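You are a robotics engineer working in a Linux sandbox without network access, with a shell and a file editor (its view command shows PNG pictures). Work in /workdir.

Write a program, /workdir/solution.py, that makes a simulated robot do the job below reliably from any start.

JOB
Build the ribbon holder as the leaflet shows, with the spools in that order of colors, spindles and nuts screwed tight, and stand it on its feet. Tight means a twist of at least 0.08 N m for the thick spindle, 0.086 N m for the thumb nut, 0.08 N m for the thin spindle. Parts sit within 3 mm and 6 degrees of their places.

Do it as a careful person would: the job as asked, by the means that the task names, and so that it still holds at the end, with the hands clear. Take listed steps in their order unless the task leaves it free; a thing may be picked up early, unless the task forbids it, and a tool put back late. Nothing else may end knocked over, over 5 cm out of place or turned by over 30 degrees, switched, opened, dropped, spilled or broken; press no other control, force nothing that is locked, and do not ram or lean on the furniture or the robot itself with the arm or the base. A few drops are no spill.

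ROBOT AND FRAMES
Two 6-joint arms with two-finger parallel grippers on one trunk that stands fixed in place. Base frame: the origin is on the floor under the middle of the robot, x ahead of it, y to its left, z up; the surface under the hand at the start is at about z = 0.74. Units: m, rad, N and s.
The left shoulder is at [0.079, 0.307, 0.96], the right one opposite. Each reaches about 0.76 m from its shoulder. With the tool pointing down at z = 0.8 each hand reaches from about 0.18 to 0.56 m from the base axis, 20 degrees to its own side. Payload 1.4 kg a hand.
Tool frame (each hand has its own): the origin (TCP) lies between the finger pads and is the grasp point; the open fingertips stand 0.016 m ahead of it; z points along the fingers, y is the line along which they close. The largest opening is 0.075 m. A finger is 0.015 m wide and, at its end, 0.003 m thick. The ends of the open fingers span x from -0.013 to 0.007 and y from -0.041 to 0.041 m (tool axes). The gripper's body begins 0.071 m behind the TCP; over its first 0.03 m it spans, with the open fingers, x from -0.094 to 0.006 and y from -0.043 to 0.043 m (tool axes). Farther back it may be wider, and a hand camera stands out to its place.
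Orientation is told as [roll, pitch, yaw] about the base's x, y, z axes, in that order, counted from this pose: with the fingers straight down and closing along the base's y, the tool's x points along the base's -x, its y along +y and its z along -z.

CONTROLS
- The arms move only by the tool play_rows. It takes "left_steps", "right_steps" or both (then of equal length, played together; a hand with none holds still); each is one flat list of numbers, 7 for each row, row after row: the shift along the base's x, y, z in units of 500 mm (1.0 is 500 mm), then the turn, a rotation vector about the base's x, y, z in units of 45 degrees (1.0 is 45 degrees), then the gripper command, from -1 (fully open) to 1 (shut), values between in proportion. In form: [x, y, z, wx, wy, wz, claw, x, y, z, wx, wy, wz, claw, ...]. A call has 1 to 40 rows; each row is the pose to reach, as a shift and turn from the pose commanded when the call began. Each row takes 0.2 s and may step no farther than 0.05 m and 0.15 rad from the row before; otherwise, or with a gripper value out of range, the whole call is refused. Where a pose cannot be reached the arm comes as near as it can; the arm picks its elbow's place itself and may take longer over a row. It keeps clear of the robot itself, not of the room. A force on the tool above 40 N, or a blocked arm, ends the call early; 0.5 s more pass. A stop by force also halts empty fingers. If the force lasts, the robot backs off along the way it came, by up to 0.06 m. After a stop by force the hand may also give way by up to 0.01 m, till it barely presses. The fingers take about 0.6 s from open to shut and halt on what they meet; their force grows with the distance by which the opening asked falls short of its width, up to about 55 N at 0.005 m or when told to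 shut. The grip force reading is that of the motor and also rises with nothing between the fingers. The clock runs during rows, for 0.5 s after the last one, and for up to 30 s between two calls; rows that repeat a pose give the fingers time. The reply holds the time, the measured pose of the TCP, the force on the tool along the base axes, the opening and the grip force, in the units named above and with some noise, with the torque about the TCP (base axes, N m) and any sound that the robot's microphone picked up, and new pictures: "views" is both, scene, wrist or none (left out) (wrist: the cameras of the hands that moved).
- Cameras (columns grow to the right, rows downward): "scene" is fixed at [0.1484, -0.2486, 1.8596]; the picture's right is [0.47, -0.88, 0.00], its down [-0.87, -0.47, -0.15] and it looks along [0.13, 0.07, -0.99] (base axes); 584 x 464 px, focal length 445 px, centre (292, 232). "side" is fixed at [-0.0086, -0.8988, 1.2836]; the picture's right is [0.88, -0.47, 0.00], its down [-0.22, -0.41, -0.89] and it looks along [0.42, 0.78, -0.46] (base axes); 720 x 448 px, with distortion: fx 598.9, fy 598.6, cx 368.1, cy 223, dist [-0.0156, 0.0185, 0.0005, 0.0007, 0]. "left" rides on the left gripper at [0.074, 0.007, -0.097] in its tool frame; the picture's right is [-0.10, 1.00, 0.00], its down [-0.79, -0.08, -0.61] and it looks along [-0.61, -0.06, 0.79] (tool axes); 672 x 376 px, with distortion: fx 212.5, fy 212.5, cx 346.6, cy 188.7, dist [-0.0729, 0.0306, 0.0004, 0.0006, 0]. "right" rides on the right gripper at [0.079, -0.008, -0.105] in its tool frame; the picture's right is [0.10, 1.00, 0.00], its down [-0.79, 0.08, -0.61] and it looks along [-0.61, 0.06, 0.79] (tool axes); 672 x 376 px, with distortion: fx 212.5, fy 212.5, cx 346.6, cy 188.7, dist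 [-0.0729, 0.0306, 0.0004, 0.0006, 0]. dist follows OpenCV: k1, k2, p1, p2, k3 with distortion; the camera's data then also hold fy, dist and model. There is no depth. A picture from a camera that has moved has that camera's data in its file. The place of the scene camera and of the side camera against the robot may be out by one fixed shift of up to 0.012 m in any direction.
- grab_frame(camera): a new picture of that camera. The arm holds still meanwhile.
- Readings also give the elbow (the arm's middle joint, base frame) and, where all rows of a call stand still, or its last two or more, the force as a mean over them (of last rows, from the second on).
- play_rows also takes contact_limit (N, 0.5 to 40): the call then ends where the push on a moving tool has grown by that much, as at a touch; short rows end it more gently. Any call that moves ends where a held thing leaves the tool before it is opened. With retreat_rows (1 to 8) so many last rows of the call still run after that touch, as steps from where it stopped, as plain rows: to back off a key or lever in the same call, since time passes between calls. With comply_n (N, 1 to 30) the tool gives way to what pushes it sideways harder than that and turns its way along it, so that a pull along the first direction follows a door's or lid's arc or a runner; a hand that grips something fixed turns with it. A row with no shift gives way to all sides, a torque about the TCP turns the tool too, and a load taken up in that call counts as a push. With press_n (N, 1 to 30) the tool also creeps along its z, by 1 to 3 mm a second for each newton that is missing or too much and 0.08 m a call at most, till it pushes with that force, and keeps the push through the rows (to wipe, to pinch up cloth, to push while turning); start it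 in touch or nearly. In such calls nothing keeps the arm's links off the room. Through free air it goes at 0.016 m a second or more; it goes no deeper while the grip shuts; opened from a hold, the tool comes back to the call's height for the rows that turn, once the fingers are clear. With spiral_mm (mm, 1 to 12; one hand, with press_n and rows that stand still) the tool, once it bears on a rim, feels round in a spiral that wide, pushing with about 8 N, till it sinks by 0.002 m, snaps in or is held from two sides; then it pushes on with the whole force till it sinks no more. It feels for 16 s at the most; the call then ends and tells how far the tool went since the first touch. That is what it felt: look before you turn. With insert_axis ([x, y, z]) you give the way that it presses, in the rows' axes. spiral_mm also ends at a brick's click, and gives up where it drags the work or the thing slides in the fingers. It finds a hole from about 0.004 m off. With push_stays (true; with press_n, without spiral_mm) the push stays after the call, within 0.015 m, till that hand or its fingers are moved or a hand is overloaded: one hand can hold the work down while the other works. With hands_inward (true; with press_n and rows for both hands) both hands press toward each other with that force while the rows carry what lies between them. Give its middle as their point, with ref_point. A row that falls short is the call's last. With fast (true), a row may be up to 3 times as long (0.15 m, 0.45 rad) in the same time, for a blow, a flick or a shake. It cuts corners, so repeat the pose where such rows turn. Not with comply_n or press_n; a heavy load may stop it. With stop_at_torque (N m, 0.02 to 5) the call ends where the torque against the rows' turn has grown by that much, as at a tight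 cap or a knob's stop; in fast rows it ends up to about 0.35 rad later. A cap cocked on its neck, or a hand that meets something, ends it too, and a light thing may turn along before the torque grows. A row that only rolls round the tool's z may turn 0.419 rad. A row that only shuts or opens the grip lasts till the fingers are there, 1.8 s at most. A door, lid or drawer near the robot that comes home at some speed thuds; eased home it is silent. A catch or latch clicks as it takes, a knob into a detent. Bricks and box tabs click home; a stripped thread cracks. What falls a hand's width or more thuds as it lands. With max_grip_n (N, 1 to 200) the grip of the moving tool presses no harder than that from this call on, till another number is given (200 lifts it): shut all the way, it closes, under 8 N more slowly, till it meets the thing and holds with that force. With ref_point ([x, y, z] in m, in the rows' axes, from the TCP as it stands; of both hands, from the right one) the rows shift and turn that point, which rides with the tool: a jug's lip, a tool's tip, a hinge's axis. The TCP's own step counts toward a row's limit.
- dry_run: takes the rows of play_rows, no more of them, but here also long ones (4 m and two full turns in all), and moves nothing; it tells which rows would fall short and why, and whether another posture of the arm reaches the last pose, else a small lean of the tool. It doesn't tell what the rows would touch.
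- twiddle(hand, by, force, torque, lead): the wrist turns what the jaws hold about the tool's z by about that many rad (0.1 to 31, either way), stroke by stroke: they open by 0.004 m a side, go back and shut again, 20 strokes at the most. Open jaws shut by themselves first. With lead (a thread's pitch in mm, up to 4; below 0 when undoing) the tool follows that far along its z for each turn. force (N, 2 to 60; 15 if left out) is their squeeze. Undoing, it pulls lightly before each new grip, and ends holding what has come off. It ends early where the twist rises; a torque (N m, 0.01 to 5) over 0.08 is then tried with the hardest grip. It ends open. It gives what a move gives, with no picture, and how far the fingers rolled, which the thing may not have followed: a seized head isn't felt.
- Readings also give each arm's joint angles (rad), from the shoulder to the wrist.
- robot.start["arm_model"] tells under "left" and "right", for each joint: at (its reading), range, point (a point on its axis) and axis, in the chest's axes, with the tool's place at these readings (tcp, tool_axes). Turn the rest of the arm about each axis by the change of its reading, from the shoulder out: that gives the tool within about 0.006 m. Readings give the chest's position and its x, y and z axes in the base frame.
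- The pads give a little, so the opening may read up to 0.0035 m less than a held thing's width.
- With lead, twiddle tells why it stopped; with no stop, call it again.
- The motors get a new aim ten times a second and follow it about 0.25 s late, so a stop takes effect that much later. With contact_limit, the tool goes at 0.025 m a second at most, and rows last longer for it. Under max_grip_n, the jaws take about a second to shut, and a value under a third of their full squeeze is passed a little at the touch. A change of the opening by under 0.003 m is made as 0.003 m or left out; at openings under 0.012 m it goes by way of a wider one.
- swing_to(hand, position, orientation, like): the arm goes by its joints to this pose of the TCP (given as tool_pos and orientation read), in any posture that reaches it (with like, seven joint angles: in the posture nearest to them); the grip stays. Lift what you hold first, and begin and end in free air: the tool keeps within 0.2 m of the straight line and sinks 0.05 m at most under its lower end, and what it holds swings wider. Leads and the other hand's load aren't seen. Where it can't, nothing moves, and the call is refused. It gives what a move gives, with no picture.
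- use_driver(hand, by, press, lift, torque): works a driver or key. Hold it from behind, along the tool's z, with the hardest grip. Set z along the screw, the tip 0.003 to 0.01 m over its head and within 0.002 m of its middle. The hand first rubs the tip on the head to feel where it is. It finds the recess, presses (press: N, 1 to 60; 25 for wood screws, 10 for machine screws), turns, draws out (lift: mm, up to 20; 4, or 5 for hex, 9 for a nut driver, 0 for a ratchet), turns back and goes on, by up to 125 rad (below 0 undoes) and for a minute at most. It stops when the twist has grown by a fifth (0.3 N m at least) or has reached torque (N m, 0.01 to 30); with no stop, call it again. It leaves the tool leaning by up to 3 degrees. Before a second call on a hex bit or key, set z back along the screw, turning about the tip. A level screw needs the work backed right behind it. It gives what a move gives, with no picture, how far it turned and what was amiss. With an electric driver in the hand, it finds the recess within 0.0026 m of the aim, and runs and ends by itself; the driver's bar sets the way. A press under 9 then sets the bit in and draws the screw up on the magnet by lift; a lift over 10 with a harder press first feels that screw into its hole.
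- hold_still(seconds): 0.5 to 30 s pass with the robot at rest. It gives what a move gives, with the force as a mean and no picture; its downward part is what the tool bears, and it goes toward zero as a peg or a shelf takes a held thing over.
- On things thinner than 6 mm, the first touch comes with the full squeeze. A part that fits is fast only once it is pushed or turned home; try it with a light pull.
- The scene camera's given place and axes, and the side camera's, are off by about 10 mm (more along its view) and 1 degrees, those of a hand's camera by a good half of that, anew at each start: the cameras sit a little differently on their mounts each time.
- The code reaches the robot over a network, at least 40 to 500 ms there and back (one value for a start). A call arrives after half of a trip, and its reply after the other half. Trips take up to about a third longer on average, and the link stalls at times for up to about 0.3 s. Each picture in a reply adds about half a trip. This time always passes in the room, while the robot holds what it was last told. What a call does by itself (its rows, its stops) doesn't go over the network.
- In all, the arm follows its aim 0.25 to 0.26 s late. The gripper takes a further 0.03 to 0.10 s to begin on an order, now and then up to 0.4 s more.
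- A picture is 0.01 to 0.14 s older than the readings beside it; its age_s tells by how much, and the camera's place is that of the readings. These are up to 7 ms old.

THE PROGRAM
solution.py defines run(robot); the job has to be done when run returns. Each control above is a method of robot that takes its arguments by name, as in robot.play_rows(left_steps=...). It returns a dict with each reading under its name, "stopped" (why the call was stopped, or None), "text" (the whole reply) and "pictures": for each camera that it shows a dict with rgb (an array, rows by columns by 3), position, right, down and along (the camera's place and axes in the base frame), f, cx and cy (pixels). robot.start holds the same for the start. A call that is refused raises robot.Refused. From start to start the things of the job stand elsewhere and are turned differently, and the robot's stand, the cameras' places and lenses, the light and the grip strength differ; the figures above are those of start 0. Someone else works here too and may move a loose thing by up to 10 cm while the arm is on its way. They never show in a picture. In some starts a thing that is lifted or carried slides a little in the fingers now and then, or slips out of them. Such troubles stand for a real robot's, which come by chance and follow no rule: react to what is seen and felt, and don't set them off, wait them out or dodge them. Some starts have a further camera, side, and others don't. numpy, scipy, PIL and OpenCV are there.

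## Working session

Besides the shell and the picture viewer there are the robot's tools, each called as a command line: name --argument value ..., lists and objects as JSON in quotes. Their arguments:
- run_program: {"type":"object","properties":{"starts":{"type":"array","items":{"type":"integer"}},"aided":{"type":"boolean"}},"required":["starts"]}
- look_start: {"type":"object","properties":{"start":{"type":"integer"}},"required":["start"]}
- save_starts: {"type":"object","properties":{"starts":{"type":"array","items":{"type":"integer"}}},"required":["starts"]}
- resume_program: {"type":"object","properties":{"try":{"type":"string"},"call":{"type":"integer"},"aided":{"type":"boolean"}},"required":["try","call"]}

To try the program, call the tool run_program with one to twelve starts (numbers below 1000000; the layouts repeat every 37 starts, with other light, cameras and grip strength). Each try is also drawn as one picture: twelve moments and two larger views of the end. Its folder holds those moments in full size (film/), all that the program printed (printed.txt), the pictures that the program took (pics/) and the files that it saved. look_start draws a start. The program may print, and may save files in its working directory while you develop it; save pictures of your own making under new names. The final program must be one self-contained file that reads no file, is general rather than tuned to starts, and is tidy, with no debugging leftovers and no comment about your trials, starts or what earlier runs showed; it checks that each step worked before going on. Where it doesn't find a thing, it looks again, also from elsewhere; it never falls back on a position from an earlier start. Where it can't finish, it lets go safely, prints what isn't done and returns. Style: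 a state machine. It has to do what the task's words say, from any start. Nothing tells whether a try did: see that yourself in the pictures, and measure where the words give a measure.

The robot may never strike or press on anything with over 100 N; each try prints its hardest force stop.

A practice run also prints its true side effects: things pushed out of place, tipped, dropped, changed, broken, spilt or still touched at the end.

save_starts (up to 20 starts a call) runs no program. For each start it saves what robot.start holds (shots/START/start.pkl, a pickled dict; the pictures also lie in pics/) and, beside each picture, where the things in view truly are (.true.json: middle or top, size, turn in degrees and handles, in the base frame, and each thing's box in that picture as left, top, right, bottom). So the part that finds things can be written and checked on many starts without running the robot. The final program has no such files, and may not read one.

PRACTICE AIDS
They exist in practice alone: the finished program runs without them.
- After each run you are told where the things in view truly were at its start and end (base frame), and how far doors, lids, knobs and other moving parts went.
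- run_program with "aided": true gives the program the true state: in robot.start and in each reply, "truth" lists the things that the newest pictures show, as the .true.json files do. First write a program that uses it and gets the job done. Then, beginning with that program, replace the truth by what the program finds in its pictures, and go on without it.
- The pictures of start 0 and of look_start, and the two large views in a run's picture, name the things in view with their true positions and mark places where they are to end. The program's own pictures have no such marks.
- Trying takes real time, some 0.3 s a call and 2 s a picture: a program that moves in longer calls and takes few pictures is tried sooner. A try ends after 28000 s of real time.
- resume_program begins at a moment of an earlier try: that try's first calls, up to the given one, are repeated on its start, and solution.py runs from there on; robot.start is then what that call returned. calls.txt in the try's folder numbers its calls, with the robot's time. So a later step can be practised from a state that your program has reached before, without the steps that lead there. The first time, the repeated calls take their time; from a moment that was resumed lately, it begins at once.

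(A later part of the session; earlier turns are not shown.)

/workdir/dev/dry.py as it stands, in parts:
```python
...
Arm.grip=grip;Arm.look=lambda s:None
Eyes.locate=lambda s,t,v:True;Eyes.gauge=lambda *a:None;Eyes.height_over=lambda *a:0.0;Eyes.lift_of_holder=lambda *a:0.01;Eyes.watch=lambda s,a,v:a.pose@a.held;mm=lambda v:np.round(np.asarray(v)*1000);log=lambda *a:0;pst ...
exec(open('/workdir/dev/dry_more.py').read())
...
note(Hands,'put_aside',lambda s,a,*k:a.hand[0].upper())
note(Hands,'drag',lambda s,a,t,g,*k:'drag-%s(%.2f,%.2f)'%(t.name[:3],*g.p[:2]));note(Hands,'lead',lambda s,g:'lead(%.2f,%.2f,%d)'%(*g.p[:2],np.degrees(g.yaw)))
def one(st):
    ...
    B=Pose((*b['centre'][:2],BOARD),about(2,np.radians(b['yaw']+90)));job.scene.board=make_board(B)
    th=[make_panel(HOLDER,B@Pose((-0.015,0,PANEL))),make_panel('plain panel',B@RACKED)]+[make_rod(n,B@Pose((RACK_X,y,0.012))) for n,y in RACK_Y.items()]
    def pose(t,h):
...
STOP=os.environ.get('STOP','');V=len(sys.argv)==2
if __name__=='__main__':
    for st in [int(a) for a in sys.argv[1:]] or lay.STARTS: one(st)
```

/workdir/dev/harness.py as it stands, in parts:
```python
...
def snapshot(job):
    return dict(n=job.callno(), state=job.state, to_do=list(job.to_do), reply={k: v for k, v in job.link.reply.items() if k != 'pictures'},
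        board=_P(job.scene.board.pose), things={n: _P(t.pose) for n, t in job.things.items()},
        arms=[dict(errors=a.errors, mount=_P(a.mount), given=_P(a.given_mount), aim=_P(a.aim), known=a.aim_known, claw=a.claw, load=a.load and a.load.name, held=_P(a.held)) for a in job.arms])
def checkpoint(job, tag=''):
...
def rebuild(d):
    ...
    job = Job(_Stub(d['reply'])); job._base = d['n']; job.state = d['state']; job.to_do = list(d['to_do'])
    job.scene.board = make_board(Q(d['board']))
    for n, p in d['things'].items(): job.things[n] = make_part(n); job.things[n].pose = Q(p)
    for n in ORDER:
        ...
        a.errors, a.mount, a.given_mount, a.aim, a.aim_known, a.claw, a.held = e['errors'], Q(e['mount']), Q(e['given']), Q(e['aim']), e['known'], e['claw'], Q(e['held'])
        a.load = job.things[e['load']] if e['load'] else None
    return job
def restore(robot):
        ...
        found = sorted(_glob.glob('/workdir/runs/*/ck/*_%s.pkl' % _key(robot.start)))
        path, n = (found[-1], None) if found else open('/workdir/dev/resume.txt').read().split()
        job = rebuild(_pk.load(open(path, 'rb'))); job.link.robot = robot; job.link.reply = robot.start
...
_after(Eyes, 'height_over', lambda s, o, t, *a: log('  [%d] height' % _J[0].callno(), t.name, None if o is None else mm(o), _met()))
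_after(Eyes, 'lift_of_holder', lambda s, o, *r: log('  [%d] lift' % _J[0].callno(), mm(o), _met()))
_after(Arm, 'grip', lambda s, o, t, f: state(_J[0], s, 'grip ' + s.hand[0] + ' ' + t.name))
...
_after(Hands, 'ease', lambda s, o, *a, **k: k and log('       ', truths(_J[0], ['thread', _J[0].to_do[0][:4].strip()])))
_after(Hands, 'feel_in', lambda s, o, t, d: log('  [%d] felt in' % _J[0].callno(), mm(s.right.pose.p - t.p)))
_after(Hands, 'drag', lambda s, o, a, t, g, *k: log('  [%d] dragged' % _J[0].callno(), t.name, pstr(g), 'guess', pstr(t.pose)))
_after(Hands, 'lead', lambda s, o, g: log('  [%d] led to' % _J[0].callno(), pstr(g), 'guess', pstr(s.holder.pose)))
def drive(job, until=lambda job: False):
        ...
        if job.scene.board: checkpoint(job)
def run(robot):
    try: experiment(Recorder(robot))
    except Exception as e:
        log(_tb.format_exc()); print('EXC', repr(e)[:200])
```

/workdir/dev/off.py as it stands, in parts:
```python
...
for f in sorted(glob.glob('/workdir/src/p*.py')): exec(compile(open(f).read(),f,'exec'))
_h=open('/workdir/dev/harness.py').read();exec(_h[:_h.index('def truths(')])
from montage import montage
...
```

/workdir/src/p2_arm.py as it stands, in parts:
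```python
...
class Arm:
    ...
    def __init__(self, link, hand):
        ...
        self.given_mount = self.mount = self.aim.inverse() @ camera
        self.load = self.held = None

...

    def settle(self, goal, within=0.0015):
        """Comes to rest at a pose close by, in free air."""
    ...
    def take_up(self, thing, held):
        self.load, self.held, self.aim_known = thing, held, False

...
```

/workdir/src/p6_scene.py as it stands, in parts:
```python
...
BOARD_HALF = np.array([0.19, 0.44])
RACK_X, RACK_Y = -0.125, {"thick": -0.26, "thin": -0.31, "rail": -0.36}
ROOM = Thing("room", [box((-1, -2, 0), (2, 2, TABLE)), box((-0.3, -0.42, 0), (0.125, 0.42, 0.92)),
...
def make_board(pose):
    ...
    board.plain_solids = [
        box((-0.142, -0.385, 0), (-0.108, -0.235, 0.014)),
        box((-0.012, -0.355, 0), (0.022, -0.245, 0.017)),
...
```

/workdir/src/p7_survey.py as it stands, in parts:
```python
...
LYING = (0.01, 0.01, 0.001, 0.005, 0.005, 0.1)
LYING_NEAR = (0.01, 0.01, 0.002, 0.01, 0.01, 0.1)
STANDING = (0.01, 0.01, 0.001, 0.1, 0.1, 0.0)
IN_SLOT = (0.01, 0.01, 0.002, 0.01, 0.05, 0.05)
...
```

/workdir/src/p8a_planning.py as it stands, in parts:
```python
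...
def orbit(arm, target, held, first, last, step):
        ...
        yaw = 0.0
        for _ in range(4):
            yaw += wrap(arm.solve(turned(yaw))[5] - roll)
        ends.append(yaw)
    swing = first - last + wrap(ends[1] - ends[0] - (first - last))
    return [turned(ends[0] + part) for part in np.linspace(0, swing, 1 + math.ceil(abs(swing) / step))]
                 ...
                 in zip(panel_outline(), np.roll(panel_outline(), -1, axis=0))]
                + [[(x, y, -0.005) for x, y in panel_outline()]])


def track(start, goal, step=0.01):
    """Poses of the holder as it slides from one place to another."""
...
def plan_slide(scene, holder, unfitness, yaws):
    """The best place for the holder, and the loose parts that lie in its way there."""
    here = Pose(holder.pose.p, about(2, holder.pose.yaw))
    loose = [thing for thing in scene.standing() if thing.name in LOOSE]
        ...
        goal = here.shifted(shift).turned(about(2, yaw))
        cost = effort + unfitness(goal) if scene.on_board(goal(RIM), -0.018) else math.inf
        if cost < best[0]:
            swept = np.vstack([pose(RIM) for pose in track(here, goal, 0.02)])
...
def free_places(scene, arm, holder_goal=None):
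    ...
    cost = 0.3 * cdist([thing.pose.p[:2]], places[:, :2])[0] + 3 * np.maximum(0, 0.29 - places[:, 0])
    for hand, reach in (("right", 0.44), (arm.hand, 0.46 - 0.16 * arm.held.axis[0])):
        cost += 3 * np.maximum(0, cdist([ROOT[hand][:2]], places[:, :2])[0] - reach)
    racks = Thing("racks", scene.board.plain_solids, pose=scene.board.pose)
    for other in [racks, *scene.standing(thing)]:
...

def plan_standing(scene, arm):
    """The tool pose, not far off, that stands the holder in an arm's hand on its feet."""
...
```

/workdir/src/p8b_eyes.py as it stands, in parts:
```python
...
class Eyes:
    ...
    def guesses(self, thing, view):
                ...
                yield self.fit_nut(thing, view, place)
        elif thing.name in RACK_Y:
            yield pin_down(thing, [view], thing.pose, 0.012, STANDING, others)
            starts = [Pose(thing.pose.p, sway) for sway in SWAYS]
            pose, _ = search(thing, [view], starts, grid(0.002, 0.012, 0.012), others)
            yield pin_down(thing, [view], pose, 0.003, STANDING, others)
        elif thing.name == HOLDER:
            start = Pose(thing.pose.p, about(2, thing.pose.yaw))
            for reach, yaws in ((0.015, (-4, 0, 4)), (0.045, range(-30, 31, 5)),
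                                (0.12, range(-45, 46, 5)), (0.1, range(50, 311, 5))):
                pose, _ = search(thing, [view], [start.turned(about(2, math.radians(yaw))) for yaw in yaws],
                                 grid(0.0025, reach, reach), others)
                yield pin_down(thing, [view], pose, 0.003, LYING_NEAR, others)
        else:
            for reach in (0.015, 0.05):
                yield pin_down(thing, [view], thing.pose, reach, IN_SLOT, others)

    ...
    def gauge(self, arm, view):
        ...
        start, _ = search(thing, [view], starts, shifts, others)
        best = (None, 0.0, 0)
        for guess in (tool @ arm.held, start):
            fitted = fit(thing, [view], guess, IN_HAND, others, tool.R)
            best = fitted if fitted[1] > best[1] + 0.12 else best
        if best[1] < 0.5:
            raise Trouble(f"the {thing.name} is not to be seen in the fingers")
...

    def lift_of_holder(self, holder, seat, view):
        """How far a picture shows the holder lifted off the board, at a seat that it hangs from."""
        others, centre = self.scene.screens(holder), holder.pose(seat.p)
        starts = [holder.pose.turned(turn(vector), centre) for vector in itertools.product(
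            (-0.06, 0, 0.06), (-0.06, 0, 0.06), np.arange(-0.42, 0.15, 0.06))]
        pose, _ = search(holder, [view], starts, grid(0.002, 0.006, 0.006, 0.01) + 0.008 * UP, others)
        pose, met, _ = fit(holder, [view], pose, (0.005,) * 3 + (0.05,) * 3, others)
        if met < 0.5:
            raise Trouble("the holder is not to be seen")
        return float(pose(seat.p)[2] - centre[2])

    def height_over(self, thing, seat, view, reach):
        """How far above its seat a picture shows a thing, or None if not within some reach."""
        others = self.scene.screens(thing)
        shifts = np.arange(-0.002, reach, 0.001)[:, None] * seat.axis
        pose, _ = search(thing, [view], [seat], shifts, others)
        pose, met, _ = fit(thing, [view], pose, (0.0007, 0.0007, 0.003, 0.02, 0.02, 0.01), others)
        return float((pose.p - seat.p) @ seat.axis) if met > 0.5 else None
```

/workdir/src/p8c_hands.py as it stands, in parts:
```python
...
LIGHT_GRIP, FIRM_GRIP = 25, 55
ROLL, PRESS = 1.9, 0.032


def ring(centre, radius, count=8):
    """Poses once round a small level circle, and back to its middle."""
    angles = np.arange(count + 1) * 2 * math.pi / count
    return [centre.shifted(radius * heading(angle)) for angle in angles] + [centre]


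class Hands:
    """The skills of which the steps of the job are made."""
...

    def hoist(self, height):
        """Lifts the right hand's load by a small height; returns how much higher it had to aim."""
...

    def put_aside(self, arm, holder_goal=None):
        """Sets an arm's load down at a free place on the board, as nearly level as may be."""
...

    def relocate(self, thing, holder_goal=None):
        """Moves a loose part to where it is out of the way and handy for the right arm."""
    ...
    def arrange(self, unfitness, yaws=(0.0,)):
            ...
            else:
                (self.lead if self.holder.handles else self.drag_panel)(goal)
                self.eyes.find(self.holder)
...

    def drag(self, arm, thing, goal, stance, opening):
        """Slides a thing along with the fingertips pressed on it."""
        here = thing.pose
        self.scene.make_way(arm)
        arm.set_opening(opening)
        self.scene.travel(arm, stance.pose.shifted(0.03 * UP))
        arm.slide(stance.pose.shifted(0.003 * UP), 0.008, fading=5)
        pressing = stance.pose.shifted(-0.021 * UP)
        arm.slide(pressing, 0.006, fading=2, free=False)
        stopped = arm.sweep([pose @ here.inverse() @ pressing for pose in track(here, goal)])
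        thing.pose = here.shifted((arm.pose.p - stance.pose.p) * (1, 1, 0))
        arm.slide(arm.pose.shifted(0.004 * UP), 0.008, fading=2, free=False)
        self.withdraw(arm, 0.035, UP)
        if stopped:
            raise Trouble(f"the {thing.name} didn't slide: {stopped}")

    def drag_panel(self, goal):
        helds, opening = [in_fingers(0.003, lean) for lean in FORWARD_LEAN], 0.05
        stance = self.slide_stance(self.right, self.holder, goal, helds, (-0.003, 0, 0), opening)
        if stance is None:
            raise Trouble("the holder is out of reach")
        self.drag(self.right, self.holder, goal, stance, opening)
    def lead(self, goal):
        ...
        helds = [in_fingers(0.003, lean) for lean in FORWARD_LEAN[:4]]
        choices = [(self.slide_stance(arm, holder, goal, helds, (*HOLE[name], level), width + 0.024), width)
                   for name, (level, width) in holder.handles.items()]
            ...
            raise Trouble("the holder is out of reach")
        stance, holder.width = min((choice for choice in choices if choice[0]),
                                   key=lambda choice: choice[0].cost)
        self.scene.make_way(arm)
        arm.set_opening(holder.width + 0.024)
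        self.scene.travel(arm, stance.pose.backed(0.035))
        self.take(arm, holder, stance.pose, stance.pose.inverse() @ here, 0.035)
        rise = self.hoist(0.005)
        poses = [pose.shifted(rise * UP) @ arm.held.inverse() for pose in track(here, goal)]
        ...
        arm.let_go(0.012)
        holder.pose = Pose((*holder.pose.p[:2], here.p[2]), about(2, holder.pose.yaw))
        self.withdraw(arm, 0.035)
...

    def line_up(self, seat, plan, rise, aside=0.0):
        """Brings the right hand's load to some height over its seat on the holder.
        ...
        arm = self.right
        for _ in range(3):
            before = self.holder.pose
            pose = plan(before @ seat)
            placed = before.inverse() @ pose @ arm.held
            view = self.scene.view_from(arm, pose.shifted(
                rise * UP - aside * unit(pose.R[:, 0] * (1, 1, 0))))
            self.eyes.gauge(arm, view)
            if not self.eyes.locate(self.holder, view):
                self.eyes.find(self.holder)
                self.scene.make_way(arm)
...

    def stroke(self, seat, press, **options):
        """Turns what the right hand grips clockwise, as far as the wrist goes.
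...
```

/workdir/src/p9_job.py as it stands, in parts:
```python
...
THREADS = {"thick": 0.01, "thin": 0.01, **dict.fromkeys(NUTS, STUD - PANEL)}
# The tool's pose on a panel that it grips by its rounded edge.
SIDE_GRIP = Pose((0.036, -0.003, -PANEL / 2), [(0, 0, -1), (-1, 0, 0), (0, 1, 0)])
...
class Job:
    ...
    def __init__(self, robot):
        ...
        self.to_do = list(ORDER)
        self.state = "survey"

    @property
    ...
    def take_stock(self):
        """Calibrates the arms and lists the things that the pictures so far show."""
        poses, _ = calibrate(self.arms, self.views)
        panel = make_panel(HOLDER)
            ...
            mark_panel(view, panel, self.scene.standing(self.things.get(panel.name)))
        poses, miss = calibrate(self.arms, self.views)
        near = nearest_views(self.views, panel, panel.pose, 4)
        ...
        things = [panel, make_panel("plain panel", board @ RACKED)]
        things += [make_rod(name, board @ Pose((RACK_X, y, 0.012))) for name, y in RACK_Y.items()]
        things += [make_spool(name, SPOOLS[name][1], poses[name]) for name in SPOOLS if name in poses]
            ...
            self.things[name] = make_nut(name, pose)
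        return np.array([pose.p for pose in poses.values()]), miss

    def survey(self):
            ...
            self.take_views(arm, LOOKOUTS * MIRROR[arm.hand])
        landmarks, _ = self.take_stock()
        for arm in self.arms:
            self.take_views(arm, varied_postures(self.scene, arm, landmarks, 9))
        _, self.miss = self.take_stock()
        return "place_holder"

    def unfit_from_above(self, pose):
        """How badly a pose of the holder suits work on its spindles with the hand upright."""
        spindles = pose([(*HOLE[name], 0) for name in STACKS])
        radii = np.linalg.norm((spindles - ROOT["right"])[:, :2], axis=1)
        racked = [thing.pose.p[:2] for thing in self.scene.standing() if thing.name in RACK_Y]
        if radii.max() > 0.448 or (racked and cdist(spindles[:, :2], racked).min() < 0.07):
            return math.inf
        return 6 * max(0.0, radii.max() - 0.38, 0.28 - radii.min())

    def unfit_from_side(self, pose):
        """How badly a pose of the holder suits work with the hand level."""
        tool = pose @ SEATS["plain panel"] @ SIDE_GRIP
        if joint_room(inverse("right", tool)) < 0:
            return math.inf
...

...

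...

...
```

```bash
cd /workdir/dev && cat > /tmp/e1.py <<'E'
import sys; sys.path.insert(0,'/workdir/dev')
from ed import *
# --- arm
sub('p2_arm.py',"self.load = self.held = None","self.load = self.held = self.origin = None")
sub('p2_arm.py',"self.load, self.held, self.aim_known = thing, held, False","self.load, self.held, self.origin, self.aim_known = thing, held, self.pose, False")
sub('p2_arm.py','''    def settle(self''','''    def relax(self):
        """Stops pressing on anything."""
        self.slide(self.pose, 0.008, fading=3, free=False)

    def settle(self''')
# --- heights
sub('p6_scene.py','RACK_X, RACK_Y = -0.125, {"thick": -0.26, "thin": -0.31, "rail": -0.36}','RACK_X, RACK_Y, RACK_TOP = -0.125, {"thick": -0.26, "thin": -0.31, "rail": -0.36}, 0.014')
sub('p6_scene.py','(-0.108, -0.235, 0.014)','(-0.108, -0.235, RACK_TOP)')
sub('p9_job.py','Pose((RACK_X, y, 0.012))','Pose((RACK_X, y, RACK_TOP))')
sub('/workdir/dev/dry.py','Pose((RACK_X,y,0.012))','Pose((RACK_X,y,RACK_TOP))')
sub('p7_survey.py','LYING_NEAR = (0.01, 0.01, 0.002, 0.01, 0.01, 0.1)','LYING_NEAR = (0.01, 0.01, 0.001, 0.01, 0.01, 0.1)')
sub('p7_survey.py','STANDING = (0.01, 0.01, 0.001, 0.1, 0.1, 0.0)','STANDING = (0.01, 0.01, 0.0004, 0.1, 0.1, 0.0)')
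between('p8b_eyes.py','''        elif thing.name in RACK_Y:''','''        else:
            for reach in (0.015, 0.05)''','''        elif thing.name in RACK_Y:
            foot = (*thing.pose.p[:2], BOARD + RACK_TOP)
            yield pin_down(thing, [view], Pose(foot, thing.pose.R), 0.012, STANDING, others)
            starts = [Pose(foot, sway) for sway in SWAYS]
            pose, _ = search(thing, [view], starts, grid(0.002, 0.012, 0.012), others)
            yield pin_down(thing, [view], pose, 0.003, STANDING, others)
        elif thing.name == HOLDER:
            for reach, yaws in ((0.015, (-4, 0, 4)), (0.045, range(-30, 31, 5)),
                                (0.12, range(-45, 46, 5)), (0.1, range(50, 311, 5))):
                starts = [settled(thing.pose).turned(about(2, math.radians(yaw))) for yaw in yaws]
                pose, _ = search(thing, [view], starts, grid(0.0025, reach, reach), others)
                yield pin_down(thing, [view], pose, 0.003, LYING_NEAR, others)
''')
sub('p8a_planning.py','''def plan_standing(''','''def settled(pose):
    """The holder at rest on the board near a pose: lying on its threaded panel, or on its feet."""
    rest = Pose((0, 0, PANEL)) if pose.axis[2] > 0.7 else ON_FEET
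    return Pose((*pose.p[:2], BOARD), about(2, bearing(pose.R[:, 1]) - math.pi / 2)) @ rest


def plan_standing(''')
sub('p8a_planning.py','here = Pose(holder.pose.p, about(2, holder.pose.yaw))','here = settled(holder.pose)')
sub('p8a_planning.py','''        cost = effort + unfitness(goal) if scene.on_board(goal(RIM), -0.018) else math.inf
''','''        supported = scene.on_board(goal(RIM), -0.045) and scene.on_board(goal(HOLES), 0.012)
        cost = effort + unfitness(goal) if supported else math.inf
        cost += 0.15 * (cost < best[0] and not scene.on_board(goal(RIM), -0.018))
''')
sub('p8a_planning.py','''def track(start''','''HOLES = np.array([(*HOLE[name], 0) for name in ("thick", "thin")])


def track(start''')
sub('p8a_planning.py',"panel_outline()]])\n\n\nHOLES","panel_outline()]])\nHOLES")
# --- eyes
between('p8b_eyes.py','    def lift_of_holder',None,'''    def lift_of_holder(self, holder, seat, view):
        """How far a picture shows the holder lifted at a seat that it may hang from, or None."""
        others, centre = self.scene.screens(holder), holder.pose(seat.p)
        tilts = np.linspace(-0.12, 0.12, 5)
        starts = [holder.pose.turned(turn(vector), centre)
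                  for vector in itertools.product(tilts, tilts, np.arange(-0.42, 0.15, 0.06))]
        pose, _ = search(holder, [view], starts, grid(0.002, 0.008, 0.008, 0.01) + 0.008 * UP, others)
        pose, met, _ = fit(holder, [view], pose, (0.005,) * 3 + (0.05,) * 3, others)
        return float(pose(seat.p)[2] - centre[2]) if met > 0.5 else None

    def height_over(self, thing, holder, seat):
        """How far above its seat on the holder a part is, or None if no picture shows it there."""
        self.find(holder)
        views = (self.look_from(arm, joints) for arm in self.scene.arms[::-1]
                 for joints in itertools.islice(self.vantages(arm, holder), 0, 10, 5))
        for view in itertools.chain([self.view], filter(lambda view: self.locate(holder, view), views)):
            others, start = self.scene.screens(thing), holder.pose @ seat
            shifts = np.arange(-0.002, 0.015, 0.001)[:, None] * start.axis
            pose, _ = search(thing, [view], [start], shifts, others)
            pose, met, _ = fit(thing, [view], pose, (0.0007, 0.0007, 0.003, 0.02, 0.02, 0.01), others)
            if met > 0.5:
                return float((pose.p - start.p) @ start.axis)
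        return None
''')
sub('p8b_eyes.py','''        self.find(holder)
        views = (''','''        views = (''')
sub('p8b_eyes.py','''        for view in itertools.chain([self.view], filter(lambda view: self.locate(holder, view), views)):
''','''        for view in itertools.chain([self.find(holder)], (v for v in views if self.locate(holder, v))):
''')
sub('p8b_eyes.py','''        best = (None, 0.0, 0)
        for guess in (tool @ arm.held, start):
            fitted = fit(thing, [view], guess, IN_HAND, others, tool.R)
            best = fitted if fitted[1] > best[1] + 0.12 else best
''','''        as_taken, as_found = (fit(thing, [view], guess, IN_HAND, others, tool.R)
                              for guess in (tool @ arm.held, start))
        best = as_found if as_found[1] > max(0.62, as_taken[1] + 0.12) else as_taken
''')
# --- hands
between('p8c_hands.py','    def drag(self','    def drag_panel','''    def drag(self, arm, thing, goal, stance, opening):
        """Slides a thing along with the fingertips pressed on it."""
        shift = (goal.p - thing.pose.p) * (1, 1, 0)
        self.scene.make_way(arm)
        arm.set_opening(opening)
        self.scene.travel(arm, stance.pose.shifted(0.03 * UP))
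        arm.slide(stance.pose.shifted(0.008 * UP), 0.008, fading=5)
        pressing = stance.pose.shifted(-0.021 * UP)
        stopped = arm.play(arm.line(pressing, 0.003))
        aimed = moved = np.zeros(3)
        while not stopped and span(shift - moved) > 0.006 and span(aimed - shift) < span(shift - moved) + 0.03:
            leg = np.linspace(aimed, aimed + shift - moved, 2 + int(span(shift - moved) / 0.01))
            stopped = arm.sweep([pressing.shifted(step) for step in leg])
            aimed, moved = leg[-1], (arm.pose.p - stance.pose.p) * (1, 1, 0)
        thing.pose = thing.pose.shifted(moved)
        arm.relax()
        self.withdraw(arm, 0.04, UP)
        if stopped:
            raise Trouble(f"the {thing.name} didn't slide: {stopped}")

''')
sub('p8c_hands.py','''        while not stopped and span(shift - moved) > 0.006 and span(aimed - shift) < span(shift - moved) + 0.03:
''','''        for _ in range(4):
            if stopped or span(shift - moved) < 0.006 or span(aimed - moved) > 0.06:
                break
''')
between('p8c_hands.py','    def line_up','    def stroke','''    def line_up(self, seat, plan, rise):
        """Brings the right hand's load to some height over its seat on the holder.

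        `plan` picks a tool pose for the seat's pose. Returns that pose, as
        corrected by a look at the load and the holder. The look is taken from
        a little to the side, where the two don't overlap in the picture.
        """
        arm, name = self.right, self.right.load.name
        for _ in range(3):
            before = self.holder.pose
            pose = plan(before @ seat)
            placed = before.inverse() @ pose @ arm.held
            aside = 0.038 * unit(pose.R[:, 0] * (1, 1, 0))
            if name in HOLE:
                aside = (0.042 if name == "rail" else 0.028) * before.R[:, 0]
            view = self.scene.view_from(arm, pose.shifted(rise * UP - aside))
            self.eyes.gauge(arm, view)
            if not self.eyes.locate(self.holder, view):
                self.eyes.find(self.holder)
                self.scene.make_way(arm)
                continue
            goal = self.holder.pose @ placed @ arm.held.inverse()
            if span(goal.p - pose.p) < 0.015 and np.linalg.norm(turn_vector(goal.R @ pose.R.T)) < 0.1:
                arm.settle(goal.shifted(rise * self.holder.pose.axis))
                return goal
        raise Trouble(f"the {name} can't be lined up with its place")

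    def sink(self, touch, depth):
        """Lowers the load to some depth past a pose; returns how far past it the hand has got."""
        arm, up = self.right, self.holder.pose.axis
        if span(arm.pose.p - touch.p) > 0.002 or (touch.p - arm.pose.p) @ up > -0.003:
            arm.slide(arm.pose.shifted(0.006 * up), 0.008, fading=2, free=False)
            arm.slide(touch.shifted(0.007 * up), fading=6)
        arm.slide(touch.shifted(-depth * up), 0.003, fading=6, free=False)
        return float((touch.p - arm.pose.p) @ up)

    def feel_in(self, touch, depth):
        """Lowers the load past the pose at which it would bear on a rim, trying around for the hole."""
        if not any(self.sink(beside(touch, attempt), depth) > 0.005 for attempt in range(len(TRIES))):
            raise Trouble(f"the {self.right.load.name} didn't go into its place")

''')
sub('p8c_hands.py','''ROLL, PRESS = 1.9, 0.032

''','''ROLL, PRESS = 1.9, 0.032
# Where to try for a hole: first along the line of sight, in which pictures tell least.
TRIES = 0.0025 * np.array([(0, 0), (1, 0), (-1, 0), (0, 1), (0, -1), (2, 0), (-2, 0)])


def beside(pose, attempt):
    along = unit(pose.R[:, 0] * (1, 1, 0))
    return pose.shifted(TRIES[attempt % len(TRIES)] @ (along, np.cross(UP, along)))

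''')
sub('p8c_hands.py','''    def relocate(self''','''    def put_back(self, arm):
        """Returns an arm's load to where it was taken from."""
        self.scene.travel(arm, arm.origin.shifted(0.025 * UP))
        arm.slide(arm.origin, 0.004, fading=6, free=False)
        arm.let_go(FINGER_ROOM)
        self.withdraw(arm)

    def lift_clear(self):
        """Lifts the right hand's load off the holder."""
        arm, height = self.right, 0.03
        if arm.load.name in SPOOLS:
            height = BOARD + PANEL + BODY + STUD + 0.012 + arm.load.height - (arm.pose @ arm.held).p[2]
        self.withdraw(arm, max(0.01, height), UP)

    def take_stock_of(self, arm):
        """Stops an arm pressing, and notes where its load may lie if it is gone."""
        if arm.load and not arm.holds(arm.load):
            thing, arm.load = arm.load, None
            pose = arm.pose @ arm.held
            thing.pose = settled(pose) if thing is self.holder else resting(self.scene, thing, pose.p, np.eye(3))
        if np.linalg.norm(arm.aim.p - read_pose(arm.link.reply, arm.hand).p) > 0.01:
            arm.relax()

    def free(self, arm):
        """Leaves a hand empty and clear of things, whatever it was doing."""
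        if arm.load:
            self.put_back(arm)
        elif self.scene.clearance(arm, arm.joints) < 0.02:
            if arm.claw > 0.99 and arm.opening > 0.002:
                arm.set_opening(arm.opening + 2 * FINGER_ROOM)
            self.withdraw(arm)

    def relocate(self''')
sub('p8c_hands.py','take_stock_of','come_to_rest')
between('p8c_hands.py','''        choices = [(self.slide_stance(arm, holder''','''        stance, holder.width''','''        for _ in range(3):
            choices = [(self.slide_stance(arm, holder, goal, helds, (*HOLE[name], level), width + 0.024), width)
                       for name, (level, width) in holder.handles.items()]
            if any(stance for stance, _ in choices):
                break
            goal = here.toward(goal, 0.6)
        else:
            raise Trouble("the holder is out of reach")
''')
sub('p8c_hands.py',"holder.pose = Pose((*holder.pose.p[:2], here.p[2]), about(2, holder.pose.yaw))","holder.pose = settled(holder.pose)")
# --- job
between('p9_job.py','    def unfit_from_above','    def unfit_from_side','''    def unfit_from_above(self, pose):
        """How badly a pose of the holder suits work on its spindles with the hand upright."""
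        radii = np.linalg.norm((pose(HOLES) - ROOT["right"])[:, :2], axis=1)
        racked = [thing.pose.p[:2] for thing in self.scene.standing() if thing.name in RACK_Y]
        if (span(pose(SEATS[self.part.name].p) - ROOT["right"]) > 0.448
                or (racked and cdist(pose(HOLES)[:, :2], racked).min() < 0.07)):
            return math.inf
        return 6 * max(0.0, radii.max() - 0.38, 0.28 - radii.min())

''')
sub('p9_job.py','''        self.hands.arrange(self.unfit_from_above)
''','''        self.hands.arrange(self.unfit_from_above, (0.0, -0.3, 0.3, -0.6, 0.6) if self.holder.handles else (0.0,))
''')
between('p9_job.py','''        return "start_thread" if name in THREADS''','    def stance_over','''        return MOUNTING[name]

    def start_thread(self):
        """Sets a spindle or nut on its thread and turns it once."""
        arm, name, thread = self.right, self.part.name, THREADS[self.part.name]
        home = self.hands.line_up(
            SEATS[name], lambda seat: orbit(arm, seat, arm.held, -ROLL, ROLL, 1.0)[0], thread + 0.01)
        up = self.holder.pose.axis
        pressing = beside(home, self.misfits[name]).shifted((thread - 0.006) * up)
        if self.misfits[name]:
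            arm.settle(pressing.shifted(0.014 * up))
        arm.shake(arm.line(pressing, 0.003) + [arm.solve(pose) for pose in ring(pressing, 0.0015)],
                  fading=5, free=False)
        self.hands.stroke((pressing @ arm.held).shifted(0.006 * up), 0.016)
        return "try_thread"

    def reach_thread(self):
        """Takes hold again of a spindle or nut that stands on its thread, and turns it once."""
        arm, part, held = self.right, self.part, in_fingers(self.part.tips)
        self.scene.make_way(arm)
        arm.set_opening(part.width + 2 * FINGER_ROOM)
        pose = orbit(arm, part.pose, held, -ROLL, ROLL, 1.0)[0]
        self.scene.travel(arm, pose.backed(0.055))
        self.hands.take(arm, part, pose, held, 0.055)
        self.hands.stroke(part.pose, 0.016, stop_at_torque=0.09)
        return "try_thread"

    def try_thread(self):
        """Pulls lightly at the part: if its thread has taken, the holder comes along."""
        arm, name, start = self.right, self.part.name, self.right.pose
        sunk = np.linalg.norm((start @ arm.held).p - self.seat.p) < 0.009
        self.hands.hoist(0.007)
        view = arm.look()
        lift = self.eyes.lift_of_holder(self.holder, SEATS[name], view)
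        if lift is None:
            taken = sunk and not self.eyes.locate(self.holder, view)
        else:
            taken = lift > (arm.pose.p[2] - start.p[2]) / 2
        if not taken:
            self.misfits[name] += 1
            raise Trouble(f"the thread of the {name} didn't take")
        arm.slide(start.shifted(-0.002 * UP), 0.01, fading=3, free=False, views="wrist")
        self.eyes.locate(self.holder, arm.look())
        return "tighten"

    def tighten(self):
        """Screws the part down until the twist stops a fresh stroke at once.

        Pressed on the board as it is, the holder only turns along at a far
        greater twist than is asked for, so that too shows the part tight.
        """
        arm, part, seat = self.right, self.part, self.seat
        arm.load, arm.held, part.pose = None, in_fingers(part.tips), seat
        stopped = False
        for _ in range(32):
            home, yaw = stopped, self.holder.pose.yaw
            self.hands.regrip(part, seat)
            stopped = self.hands.stroke(seat, PRESS, stop_at_torque=0.15 if home else 0.09)
            self.hands.ease(seat, views="wrist")
            self.eyes.locate(self.holder, arm.look())
            if span(self.seat.p - seat.p) > 0.003:
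                part.pose = seat = self.seat
            turned_along = wrap(yaw - self.holder.pose.yaw) > 0.35
            if turned_along or (home and stopped and arm.joints[5] < 0.6 - ROLL):
                self.tight.add(part.name)
                arm.set_opening(part.width + 2 * FINGER_ROOM)
                self.hands.withdraw(arm)
                return "check_part"
        raise Trouble(f"the {part.name} doesn't get tight")

''')
between('p9_job.py','    def push_in','    def slip_on','''    def push_in(self):
        """Puts the rail's dowel into its hole, after feeling for the panel's face beside it."""
        arm, dowel = self.right, ROD_FOOT["rail"][1]
        home = self.hands.line_up(SEATS["rail"], lambda seat: self.stance_over(seat, 0.045), dowel + 0.01)
        along, up = self.holder.pose.R[:, 0], self.holder.pose.axis
        face = self.hands.sink(home.shifted(dowel * up + 0.014 * along), 0.012)
        self.hands.feel_in(home.shifted((dowel - face) * up), 0.014)
        arm.slide(home.shifted(-0.02 * up), fading=3, free=False)
        arm.relax()
        arm.let_go(0.006)
        self.hands.withdraw(arm, 0.05, up)
        return "check_part"

''')
sub('p9_job.py',"rise), rise, 0.04)","rise), rise)")
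between('p9_job.py','    def lay_on','    def stand_up','''    def lay_on(self):
        """Lowers the plain panel over the studs, guided by the left hand's camera."""
        arm = self.right
        self.scene.travel(arm, self.seat.shifted((STUD + 0.05) * UP) @ arm.held.inverse())
        for joints in itertools.islice(self.eyes.vantages(self.left, self.holder), 0, 15, 5):
            if self.eyes.locate(self.holder, self.eyes.look_from(self.left, joints, False)):
                break
        else:
            raise Trouble("the holder is not to be seen from the left")
        up = self.holder.pose.axis
        touch = self.seat.shifted(STUD * up)
        hover = touch.shifted(0.007 * up)
        arm.slide(hover.shifted(0.012 * up) @ arm.held.inverse(), 0.01)
        for _ in range(6):
            misses = self.eyes.watch(arm, self.left.look())(HOLES) - hover(HOLES)
            if max(map(span, misses)) < 0.001 and misses[0, 2] < 0.004:
                break
            arm.slide(hover @ arm.held.inverse())
        self.hands.feel_in(touch @ arm.held.inverse(), 0.012)
        arm.slide(self.seat.shifted(-0.015 * up) @ arm.held.inverse(), 0.004, fading=5, free=False)
        if (self.eyes.watch(arm, self.left.look()).p - self.seat.p) @ up > 0.006:
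            raise Trouble("the plain panel doesn't go down")
        arm.relax()
        arm.let_go(0.005)
        self.hands.withdraw(arm, 0.04)
        return "check_part"

''')
sub('p9_job.py',"self.eyes.look_from(self.left, joints, False)","self.scene.view_from(self.left, joints)")
between('p9_job.py','    def inspect','def mount(','''    def check_part(self):
        """Sees that the part sits at its place, and counts it to the holder."""
        part, seat = self.part, SEATS[self.part.name]
        gap = self.eyes.height_over(part, self.holder, seat)
        if gap is None:
            self.complain(f"the {part.name} is not at its place")
            return "place_holder"
        if gap > 0.007 or part.name in THREADS.keys() - self.tight:
            self.complain(f"the {part.name} is not home")
            self.tight.discard(part.name)
            part.pose = self.seat.shifted(gap * UP)
            return "reach_thread" if part.name in THREADS else "place_holder"
        mount(self.holder, self.things.pop(self.to_do.pop(0)), seat)
        return "place_holder"

    def inspect(self):
        """Sees that the holder stands on its feet."""
        holder, pose = self.holder, self.holder.pose
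        attitudes = [Pose(pose.p, about(2, bearing(pose.R[:, 1]) - math.pi / 2) @ axes)
                     for axes in (ON_FEET.R, np.eye(3))]
        for arm, goal in self.eyes.outlooks(holder):
            view = self.eyes.look_from(arm, goal)
            for holder.pose, state in zip(attitudes, ("finish", "place_holder")):
                if self.eyes.locate(holder, view):
                    return state
            holder.pose = pose
        raise Trouble("the holder is not to be seen standing")

    def finish(self):
        self.stands = True
        for arm in self.arms:
            self.scene.park(arm)
        return "done"

    def recover(self):
        """Brings the arms to rest after a trouble, and picks the step to go on with."""
        for arm in self.arms:
            self.hands.come_to_rest(arm)
        mounting = self.failed in ("start_thread", "reach_thread", "try_thread", "tighten",
                                   "push_in", "slip_on", "lay_on", "check_part")
        if mounting and self.right.load:
            if self.failed in ("start_thread", "reach_thread"):
                return "try_thread"
            self.scene.park(self.left)
            self.hands.lift_clear()
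            return MOUNTING[self.part.name]
        for arm in self.arms:
            self.hands.free(arm)
        if self.failed in ("survey", "inspect", "finish"):
            return self.failed
        return "check_part" if mounting else "inspect" if self.failed == "stand_up" else "place_holder"

    def give_up(self):
        """Lets go safely and tells what isn't done."""
        for arm in self.arms:
            for skill in (self.hands.come_to_rest, self.hands.free, self.scene.park):
                try:
                    skill(arm)
                except Trouble as trouble:
                    print(f"While clearing the {arm.hand} hand: {trouble}.")
        if self.to_do:
            print("Not mounted:", ", ".join(self.to_do) + ".")
        if not self.stands:
            print("The holder has not been stood on its feet.")
        return "done"

    def complain(self, trouble):
        print(f"{self.state}: {trouble}.")
        self.troubles[len(self.to_do)] += 1

    def step(self):
        """Runs one state. Trouble leads to recovery, too much of it at one step to giving up."""
        if self.troubles[len(self.to_do)] > PATIENCE:
            self.state = "give_up"
        try:
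            self.state = getattr(self, self.state)()
        except Trouble as trouble:
            self.complain(trouble)
            if self.state != "recover":
                self.failed, self.state = self.state, "recover"


''')
sub('p9_job.py','''        self.state = "survey"
''','''        self.tight, self.stands = set(), False
        self.troubles, self.misfits = collections.Counter(), collections.Counter()
        self.state, self.failed = "survey", None
''')
sub('p9_job.py','''# The tool's pose on a panel''','''# The state that puts each part on.
MOUNTING = {"rail": "push_in", "plain panel": "lay_on", **dict.fromkeys(SPOOLS, "slip_on"),
            **dict.fromkeys(THREADS, "start_thread")}
# So many troubles are put up with at one step of the leaflet.
PATIENCE = 10
# The tool's pose on a panel''')
sub('p9_job.py','_, self.miss = self.take_stock()','self.take_stock()')
sub('p9_job.py','poses, miss = calibrate','poses, _ = calibrate')
sub('p9_job.py','for pose in poses.values()]), miss','for pose in poses.values()])')
sub('p9_job.py','landmarks, _ = self.take_stock()','landmarks = self.take_stock()')
open('/workdir/src/p9_job.py','a').write('''

def run(robot):
    job = Job(robot)
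    while job.state != "done":
        job.step()
''')
E
python3 /tmp/e1.py && cd /workdir && python3 - <<'E'
import sys; sys.path.insert(0,'/workdir/dev')
from ed import *
H='/workdir/dev/harness.py'
sub(H,"log('  [%d] lift' % _J[0].callno(), mm(o), _met()))","log('  [%d] lift' % _J[0].callno(), o and mm(o), _met()))\n_after(Job, 'complain', lambda s, o, t: log('!!! [%d] TROUBLE' % s.callno(), s.state, s.to_do[:1], t))\n_after(Hands, 'sink', lambda s, o, t, d: log('  [%d] sink' % _J[0].callno(), mm(o), mm(s.right.pose.p - t.p)))\n_cal0 = calibrate\ndef calibrate(*a):\n    o = _cal0(*a); log('calibrated miss %.2f' % o[1], len(o[0]), [np.round(x.errors[0], 3).tolist() for x in a[0]]); return o")
sub(H,"_after(Hands, 'feel_in', lambda s, o, t, d: log('  [%d] felt in' % _J[0].callno(), mm(s.right.pose.p - t.p)))\n","")
sub(H,"state=job.state, to_do=list(job.to_do),","state=job.state, to_do=list(job.to_do), more={k: getattr(job, k) for k in ('tight', 'failed', 'misfits')},")
sub(H,"held=_P(a.held)) for a","held=_P(a.held), origin=_P(a.origin)) for a")
sub(H,"        a.load = job.things","        a.origin = Q(e.get('origin'))\n        a.load = job.things")
sub(H,"    job.scene.board = make_board(Q(d['board']))\n","    job.scene.board = make_board(Q(d['board'])); job.__dict__.update(d.get('more', {}))\n")
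sub('/workdir/dev/dry.py',"Eyes.height_over=lambda *a:0.0","Eyes.height_over=lambda s,t,h,*a:s.find(h) or 0.0")
E
cd dev; python3 dry.py 1 8 & python3 dry.py 24 55; wait
```

```text
1 t 411 calls 173 pics 27 cpu 10 room 0.07 R drag-thr(0.40,-0.17) LLLL FAIL take_part ['pink'] Trouble("the right hand can't get at the pink")
24 t 1043 calls 529 pics 62 cpu 37 room -0.04  drag-thr(0.26,-0.03) LLRLLLLL lead(0.38,0.11,-82)  lead(0.28,-0.01,-99)  drag-nut(0.18,-0.22)  FAIL take_part ['nut 1'] Trouble('neither hand can get at the nut 1')
8 t 1378 calls 545 pics 81 cpu 49 room 0.00 R drag-thr(0.39,-0.07) LLLLLLLR lead(0.51,-0.01,-99)  lead(0.43,-0.07,-133) R lead(0.64,-0.07,-133)  FAIL place_holder [] Trouble('the holder is out of reach')
55 t 1040 calls 433 pics 60 cpu 36 room 0.00  drag-thr(0.31,-0.06) LLLLLLL lead(0.43,0.16,-84)  lead(0.42,0.16,-78)  lead(0.42,0.16,-77)  FAIL place_holder ['nut 1'] Trouble('the holder is out of reach')
```

```bash
cd /workdir/dev && cat > dbg.py <<'E'
import sys; A=sys.argv[1:]; sys.argv=['x','a','b']
exec(open('dry.py').read().replace("if __name__=='__main__':","if 0:"))
def top(job,S=520):
    im=np.full((int(.75*S),int(1.3*S),3),255,np.uint8);f=lambda P:np.column_stack([(0.65-P[:,1])*S,(0.8-P[:,0])*S]).astype(np.int32)
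    for t in [job.scene.board,*job.things.values()]:
        for s in t.all_solids:
            if s.reach<0.5 or s is t.solids[0]: cv2.polylines(im,[cv2.convexHull(f(t.pose(s.corners)))],True,(0,0,0),1)
        if t.name in LOOSE: cv2.putText(im,t.name[:4],tuple(f(t.pose.p[None])[0].tolist()),0,0.4,(0,0,255),1)
    for h in ROOT:
        for r in(.38,.448,.53): cv2.circle(im,tuple(f(ROOT[h][None])[0].tolist()),int(r*S),(200,160,0),1)
    return im
if __name__=='__main__':
    ims=[top(one(int(a))) for a in A]
    ims+=[ims[0]*0]*(len(ims)%2);cv2.imwrite('/tmp/top.png',np.vstack([np.hstack(ims[i:i+2]) for i in range(0,len(ims),2)]))
E
python3 dbg.py 1 55 8 24 >/dev/null
```

```text
(no output)
```

View /tmp/top.png

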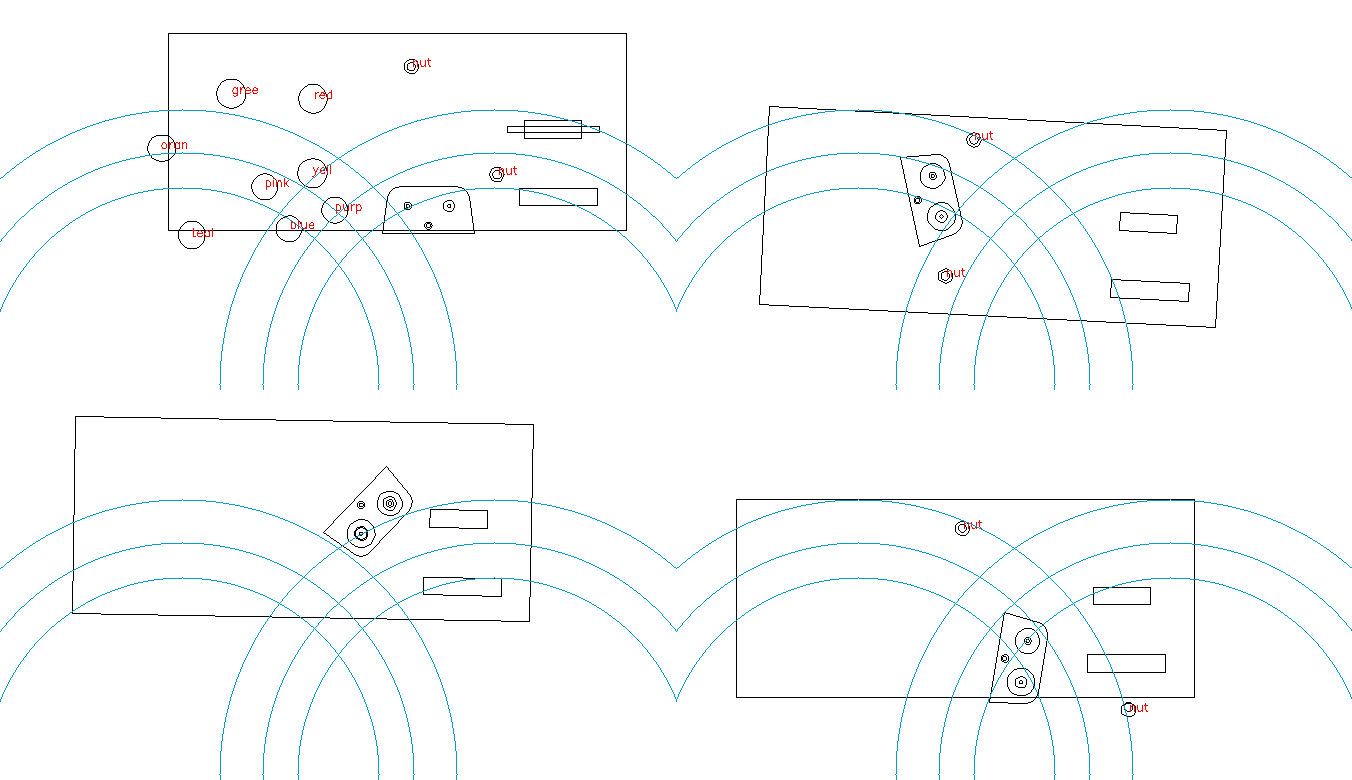

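```bash
cd /workdir/dev && cat > /tmp/e2.py <<'E'
import sys; sys.path.insert(0,'/workdir/dev')
from ed import *
sub('p8a_planning.py','''    for hand, reach in (("right", 0.44), (arm.hand, 0.46 - 0.16 * arm.held.axis[0])):
        cost += 3 * np.maximum(0, cdist([ROOT[hand][:2]], places[:, :2])[0] - reach)
''','''    for hand, reach, weight in (("right", 0.44, 3), ("right", 0.53, 10),
                                (arm.hand, 0.46 - 0.16 * arm.held.axis[0], 3)):
        cost += weight * np.maximum(0, cdist([ROOT[hand][:2]], places[:, :2])[0] - reach)
''')
between('p9_job.py','''        tool = pose @ SEATS["plain panel"] @ SIDE_GRIP''','    def take_part','''        tool = pose @ SEATS["plain panel"] @ SIDE_GRIP
        handle = min(map(span, pose(HOLES) - ROOT["right"]))
        if handle > 0.535 or joint_room(inverse("right", tool)) < 0:
            return math.inf
        room = min(joint_room(self.right.solve(tool.backed(back))) for back in (0, 0.04))
        return 3 * max(0.0, 0.15 - room) + 2 * max(0.0, handle - 0.5) if room > 0.04 else math.inf

    def place_holder(self):
        """Brings the holder to where the right arm can do the next step on it."""
        if self.to_do and self.part.name != "plain panel":
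            turns = (0.0, -0.3, 0.3, -0.6, 0.6) if self.holder.handles else (0.0,)
            self.hands.arrange(self.unfit_from_above, turns)
            return "take_part"
        turns = wrap(np.radians(np.arange(-130, -29, 8)) - self.holder.pose.yaw)
        self.hands.arrange(self.unfit_from_side, (0.0, *turns))
        return "take_panel" if self.to_do else "stand_up"

''')
between('p8c_hands.py','    def hoist','    def put_aside','''    def hoist(self, arm, height):
        """Lifts an arm's load by a small height; returns how much higher it had to aim."""
        start = arm.pose
        for rise in height + np.array([0.003, 0.009, 0.015]):
            arm.slide(start.shifted(rise * UP), fading=3, free=False)
            if arm.pose.p[2] - start.p[2] > height:
                break
        return rise

''')
sub('p9_job.py','hoist(0.007)','hoist(arm, 0.007)');sub('p9_job.py','hoist(0.015)','hoist(arm, 0.015)')
between('p8c_hands.py','    def drag_panel','''        self.scene.make_way(arm)
        arm.set_opening(holder.width + 0.024)''','''    def shift_holder(self, goal):
        """Moves the holder to a goal, or as far toward it as a hand can take it in one go."""
        holder, leans = self.holder, FORWARD_LEAN[:4] if self.holder.handles else FORWARD_LEAN
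        helds = [in_fingers(0.003, lean) for lean in leans]
        spots = {(*HOLE[name], level): width for name, (level, width) in holder.handles.items()}
        for arm, part in itertools.product((self.right, self.left), (1.0, 0.7, 0.45)):
            stop = holder.pose.toward(goal, part)
            choices = [(self.slide_stance(arm, holder, stop, helds, spot, width + 0.024), width)
                       for spot, width in (spots or {(-0.003, 0, 0): 0.026}).items()]
            if any(stance for stance, _ in choices):
                stance, holder.width = min((choice for choice in choices if choice[0]),
                                           key=lambda choice: choice[0].cost)
                (self.lead if spots else self.drag)(arm, holder, stop, stance, holder.width + 0.024)
                return
        raise Trouble("the holder is out of reach")

    def lead(self, arm, holder, goal, stance, opening):
        """Carries the holder, just clear of the board, by a spindle's stud or nut."""
        here = holder.pose
''')
sub('p8c_hands.py','arm.set_opening(holder.width + 0.024)','arm.set_opening(opening)')
sub('p8c_hands.py','rise = self.hoist(0.005)','rise = self.hoist(arm, 0.005)')
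sub('p8c_hands.py','(self.lead if self.holder.handles else self.drag_panel)(goal)','self.shift_holder(goal)')
sub('/workdir/dev/dry.py',"note(Hands,'lead',lambda s,g:'lead(","note(Hands,'lead',lambda s,a,t,g,*k:a.hand[0]+'-lead(")
sub('/workdir/dev/harness.py',"lambda s, o, g: log('  [%d] led to'","lambda s, o, a, t, g, *k: log('  [%d] led to'")
E
python3 /tmp/e2.py; timeout 560 ./dryall.sh | cut -c1-230
```

```text
(no output)
```

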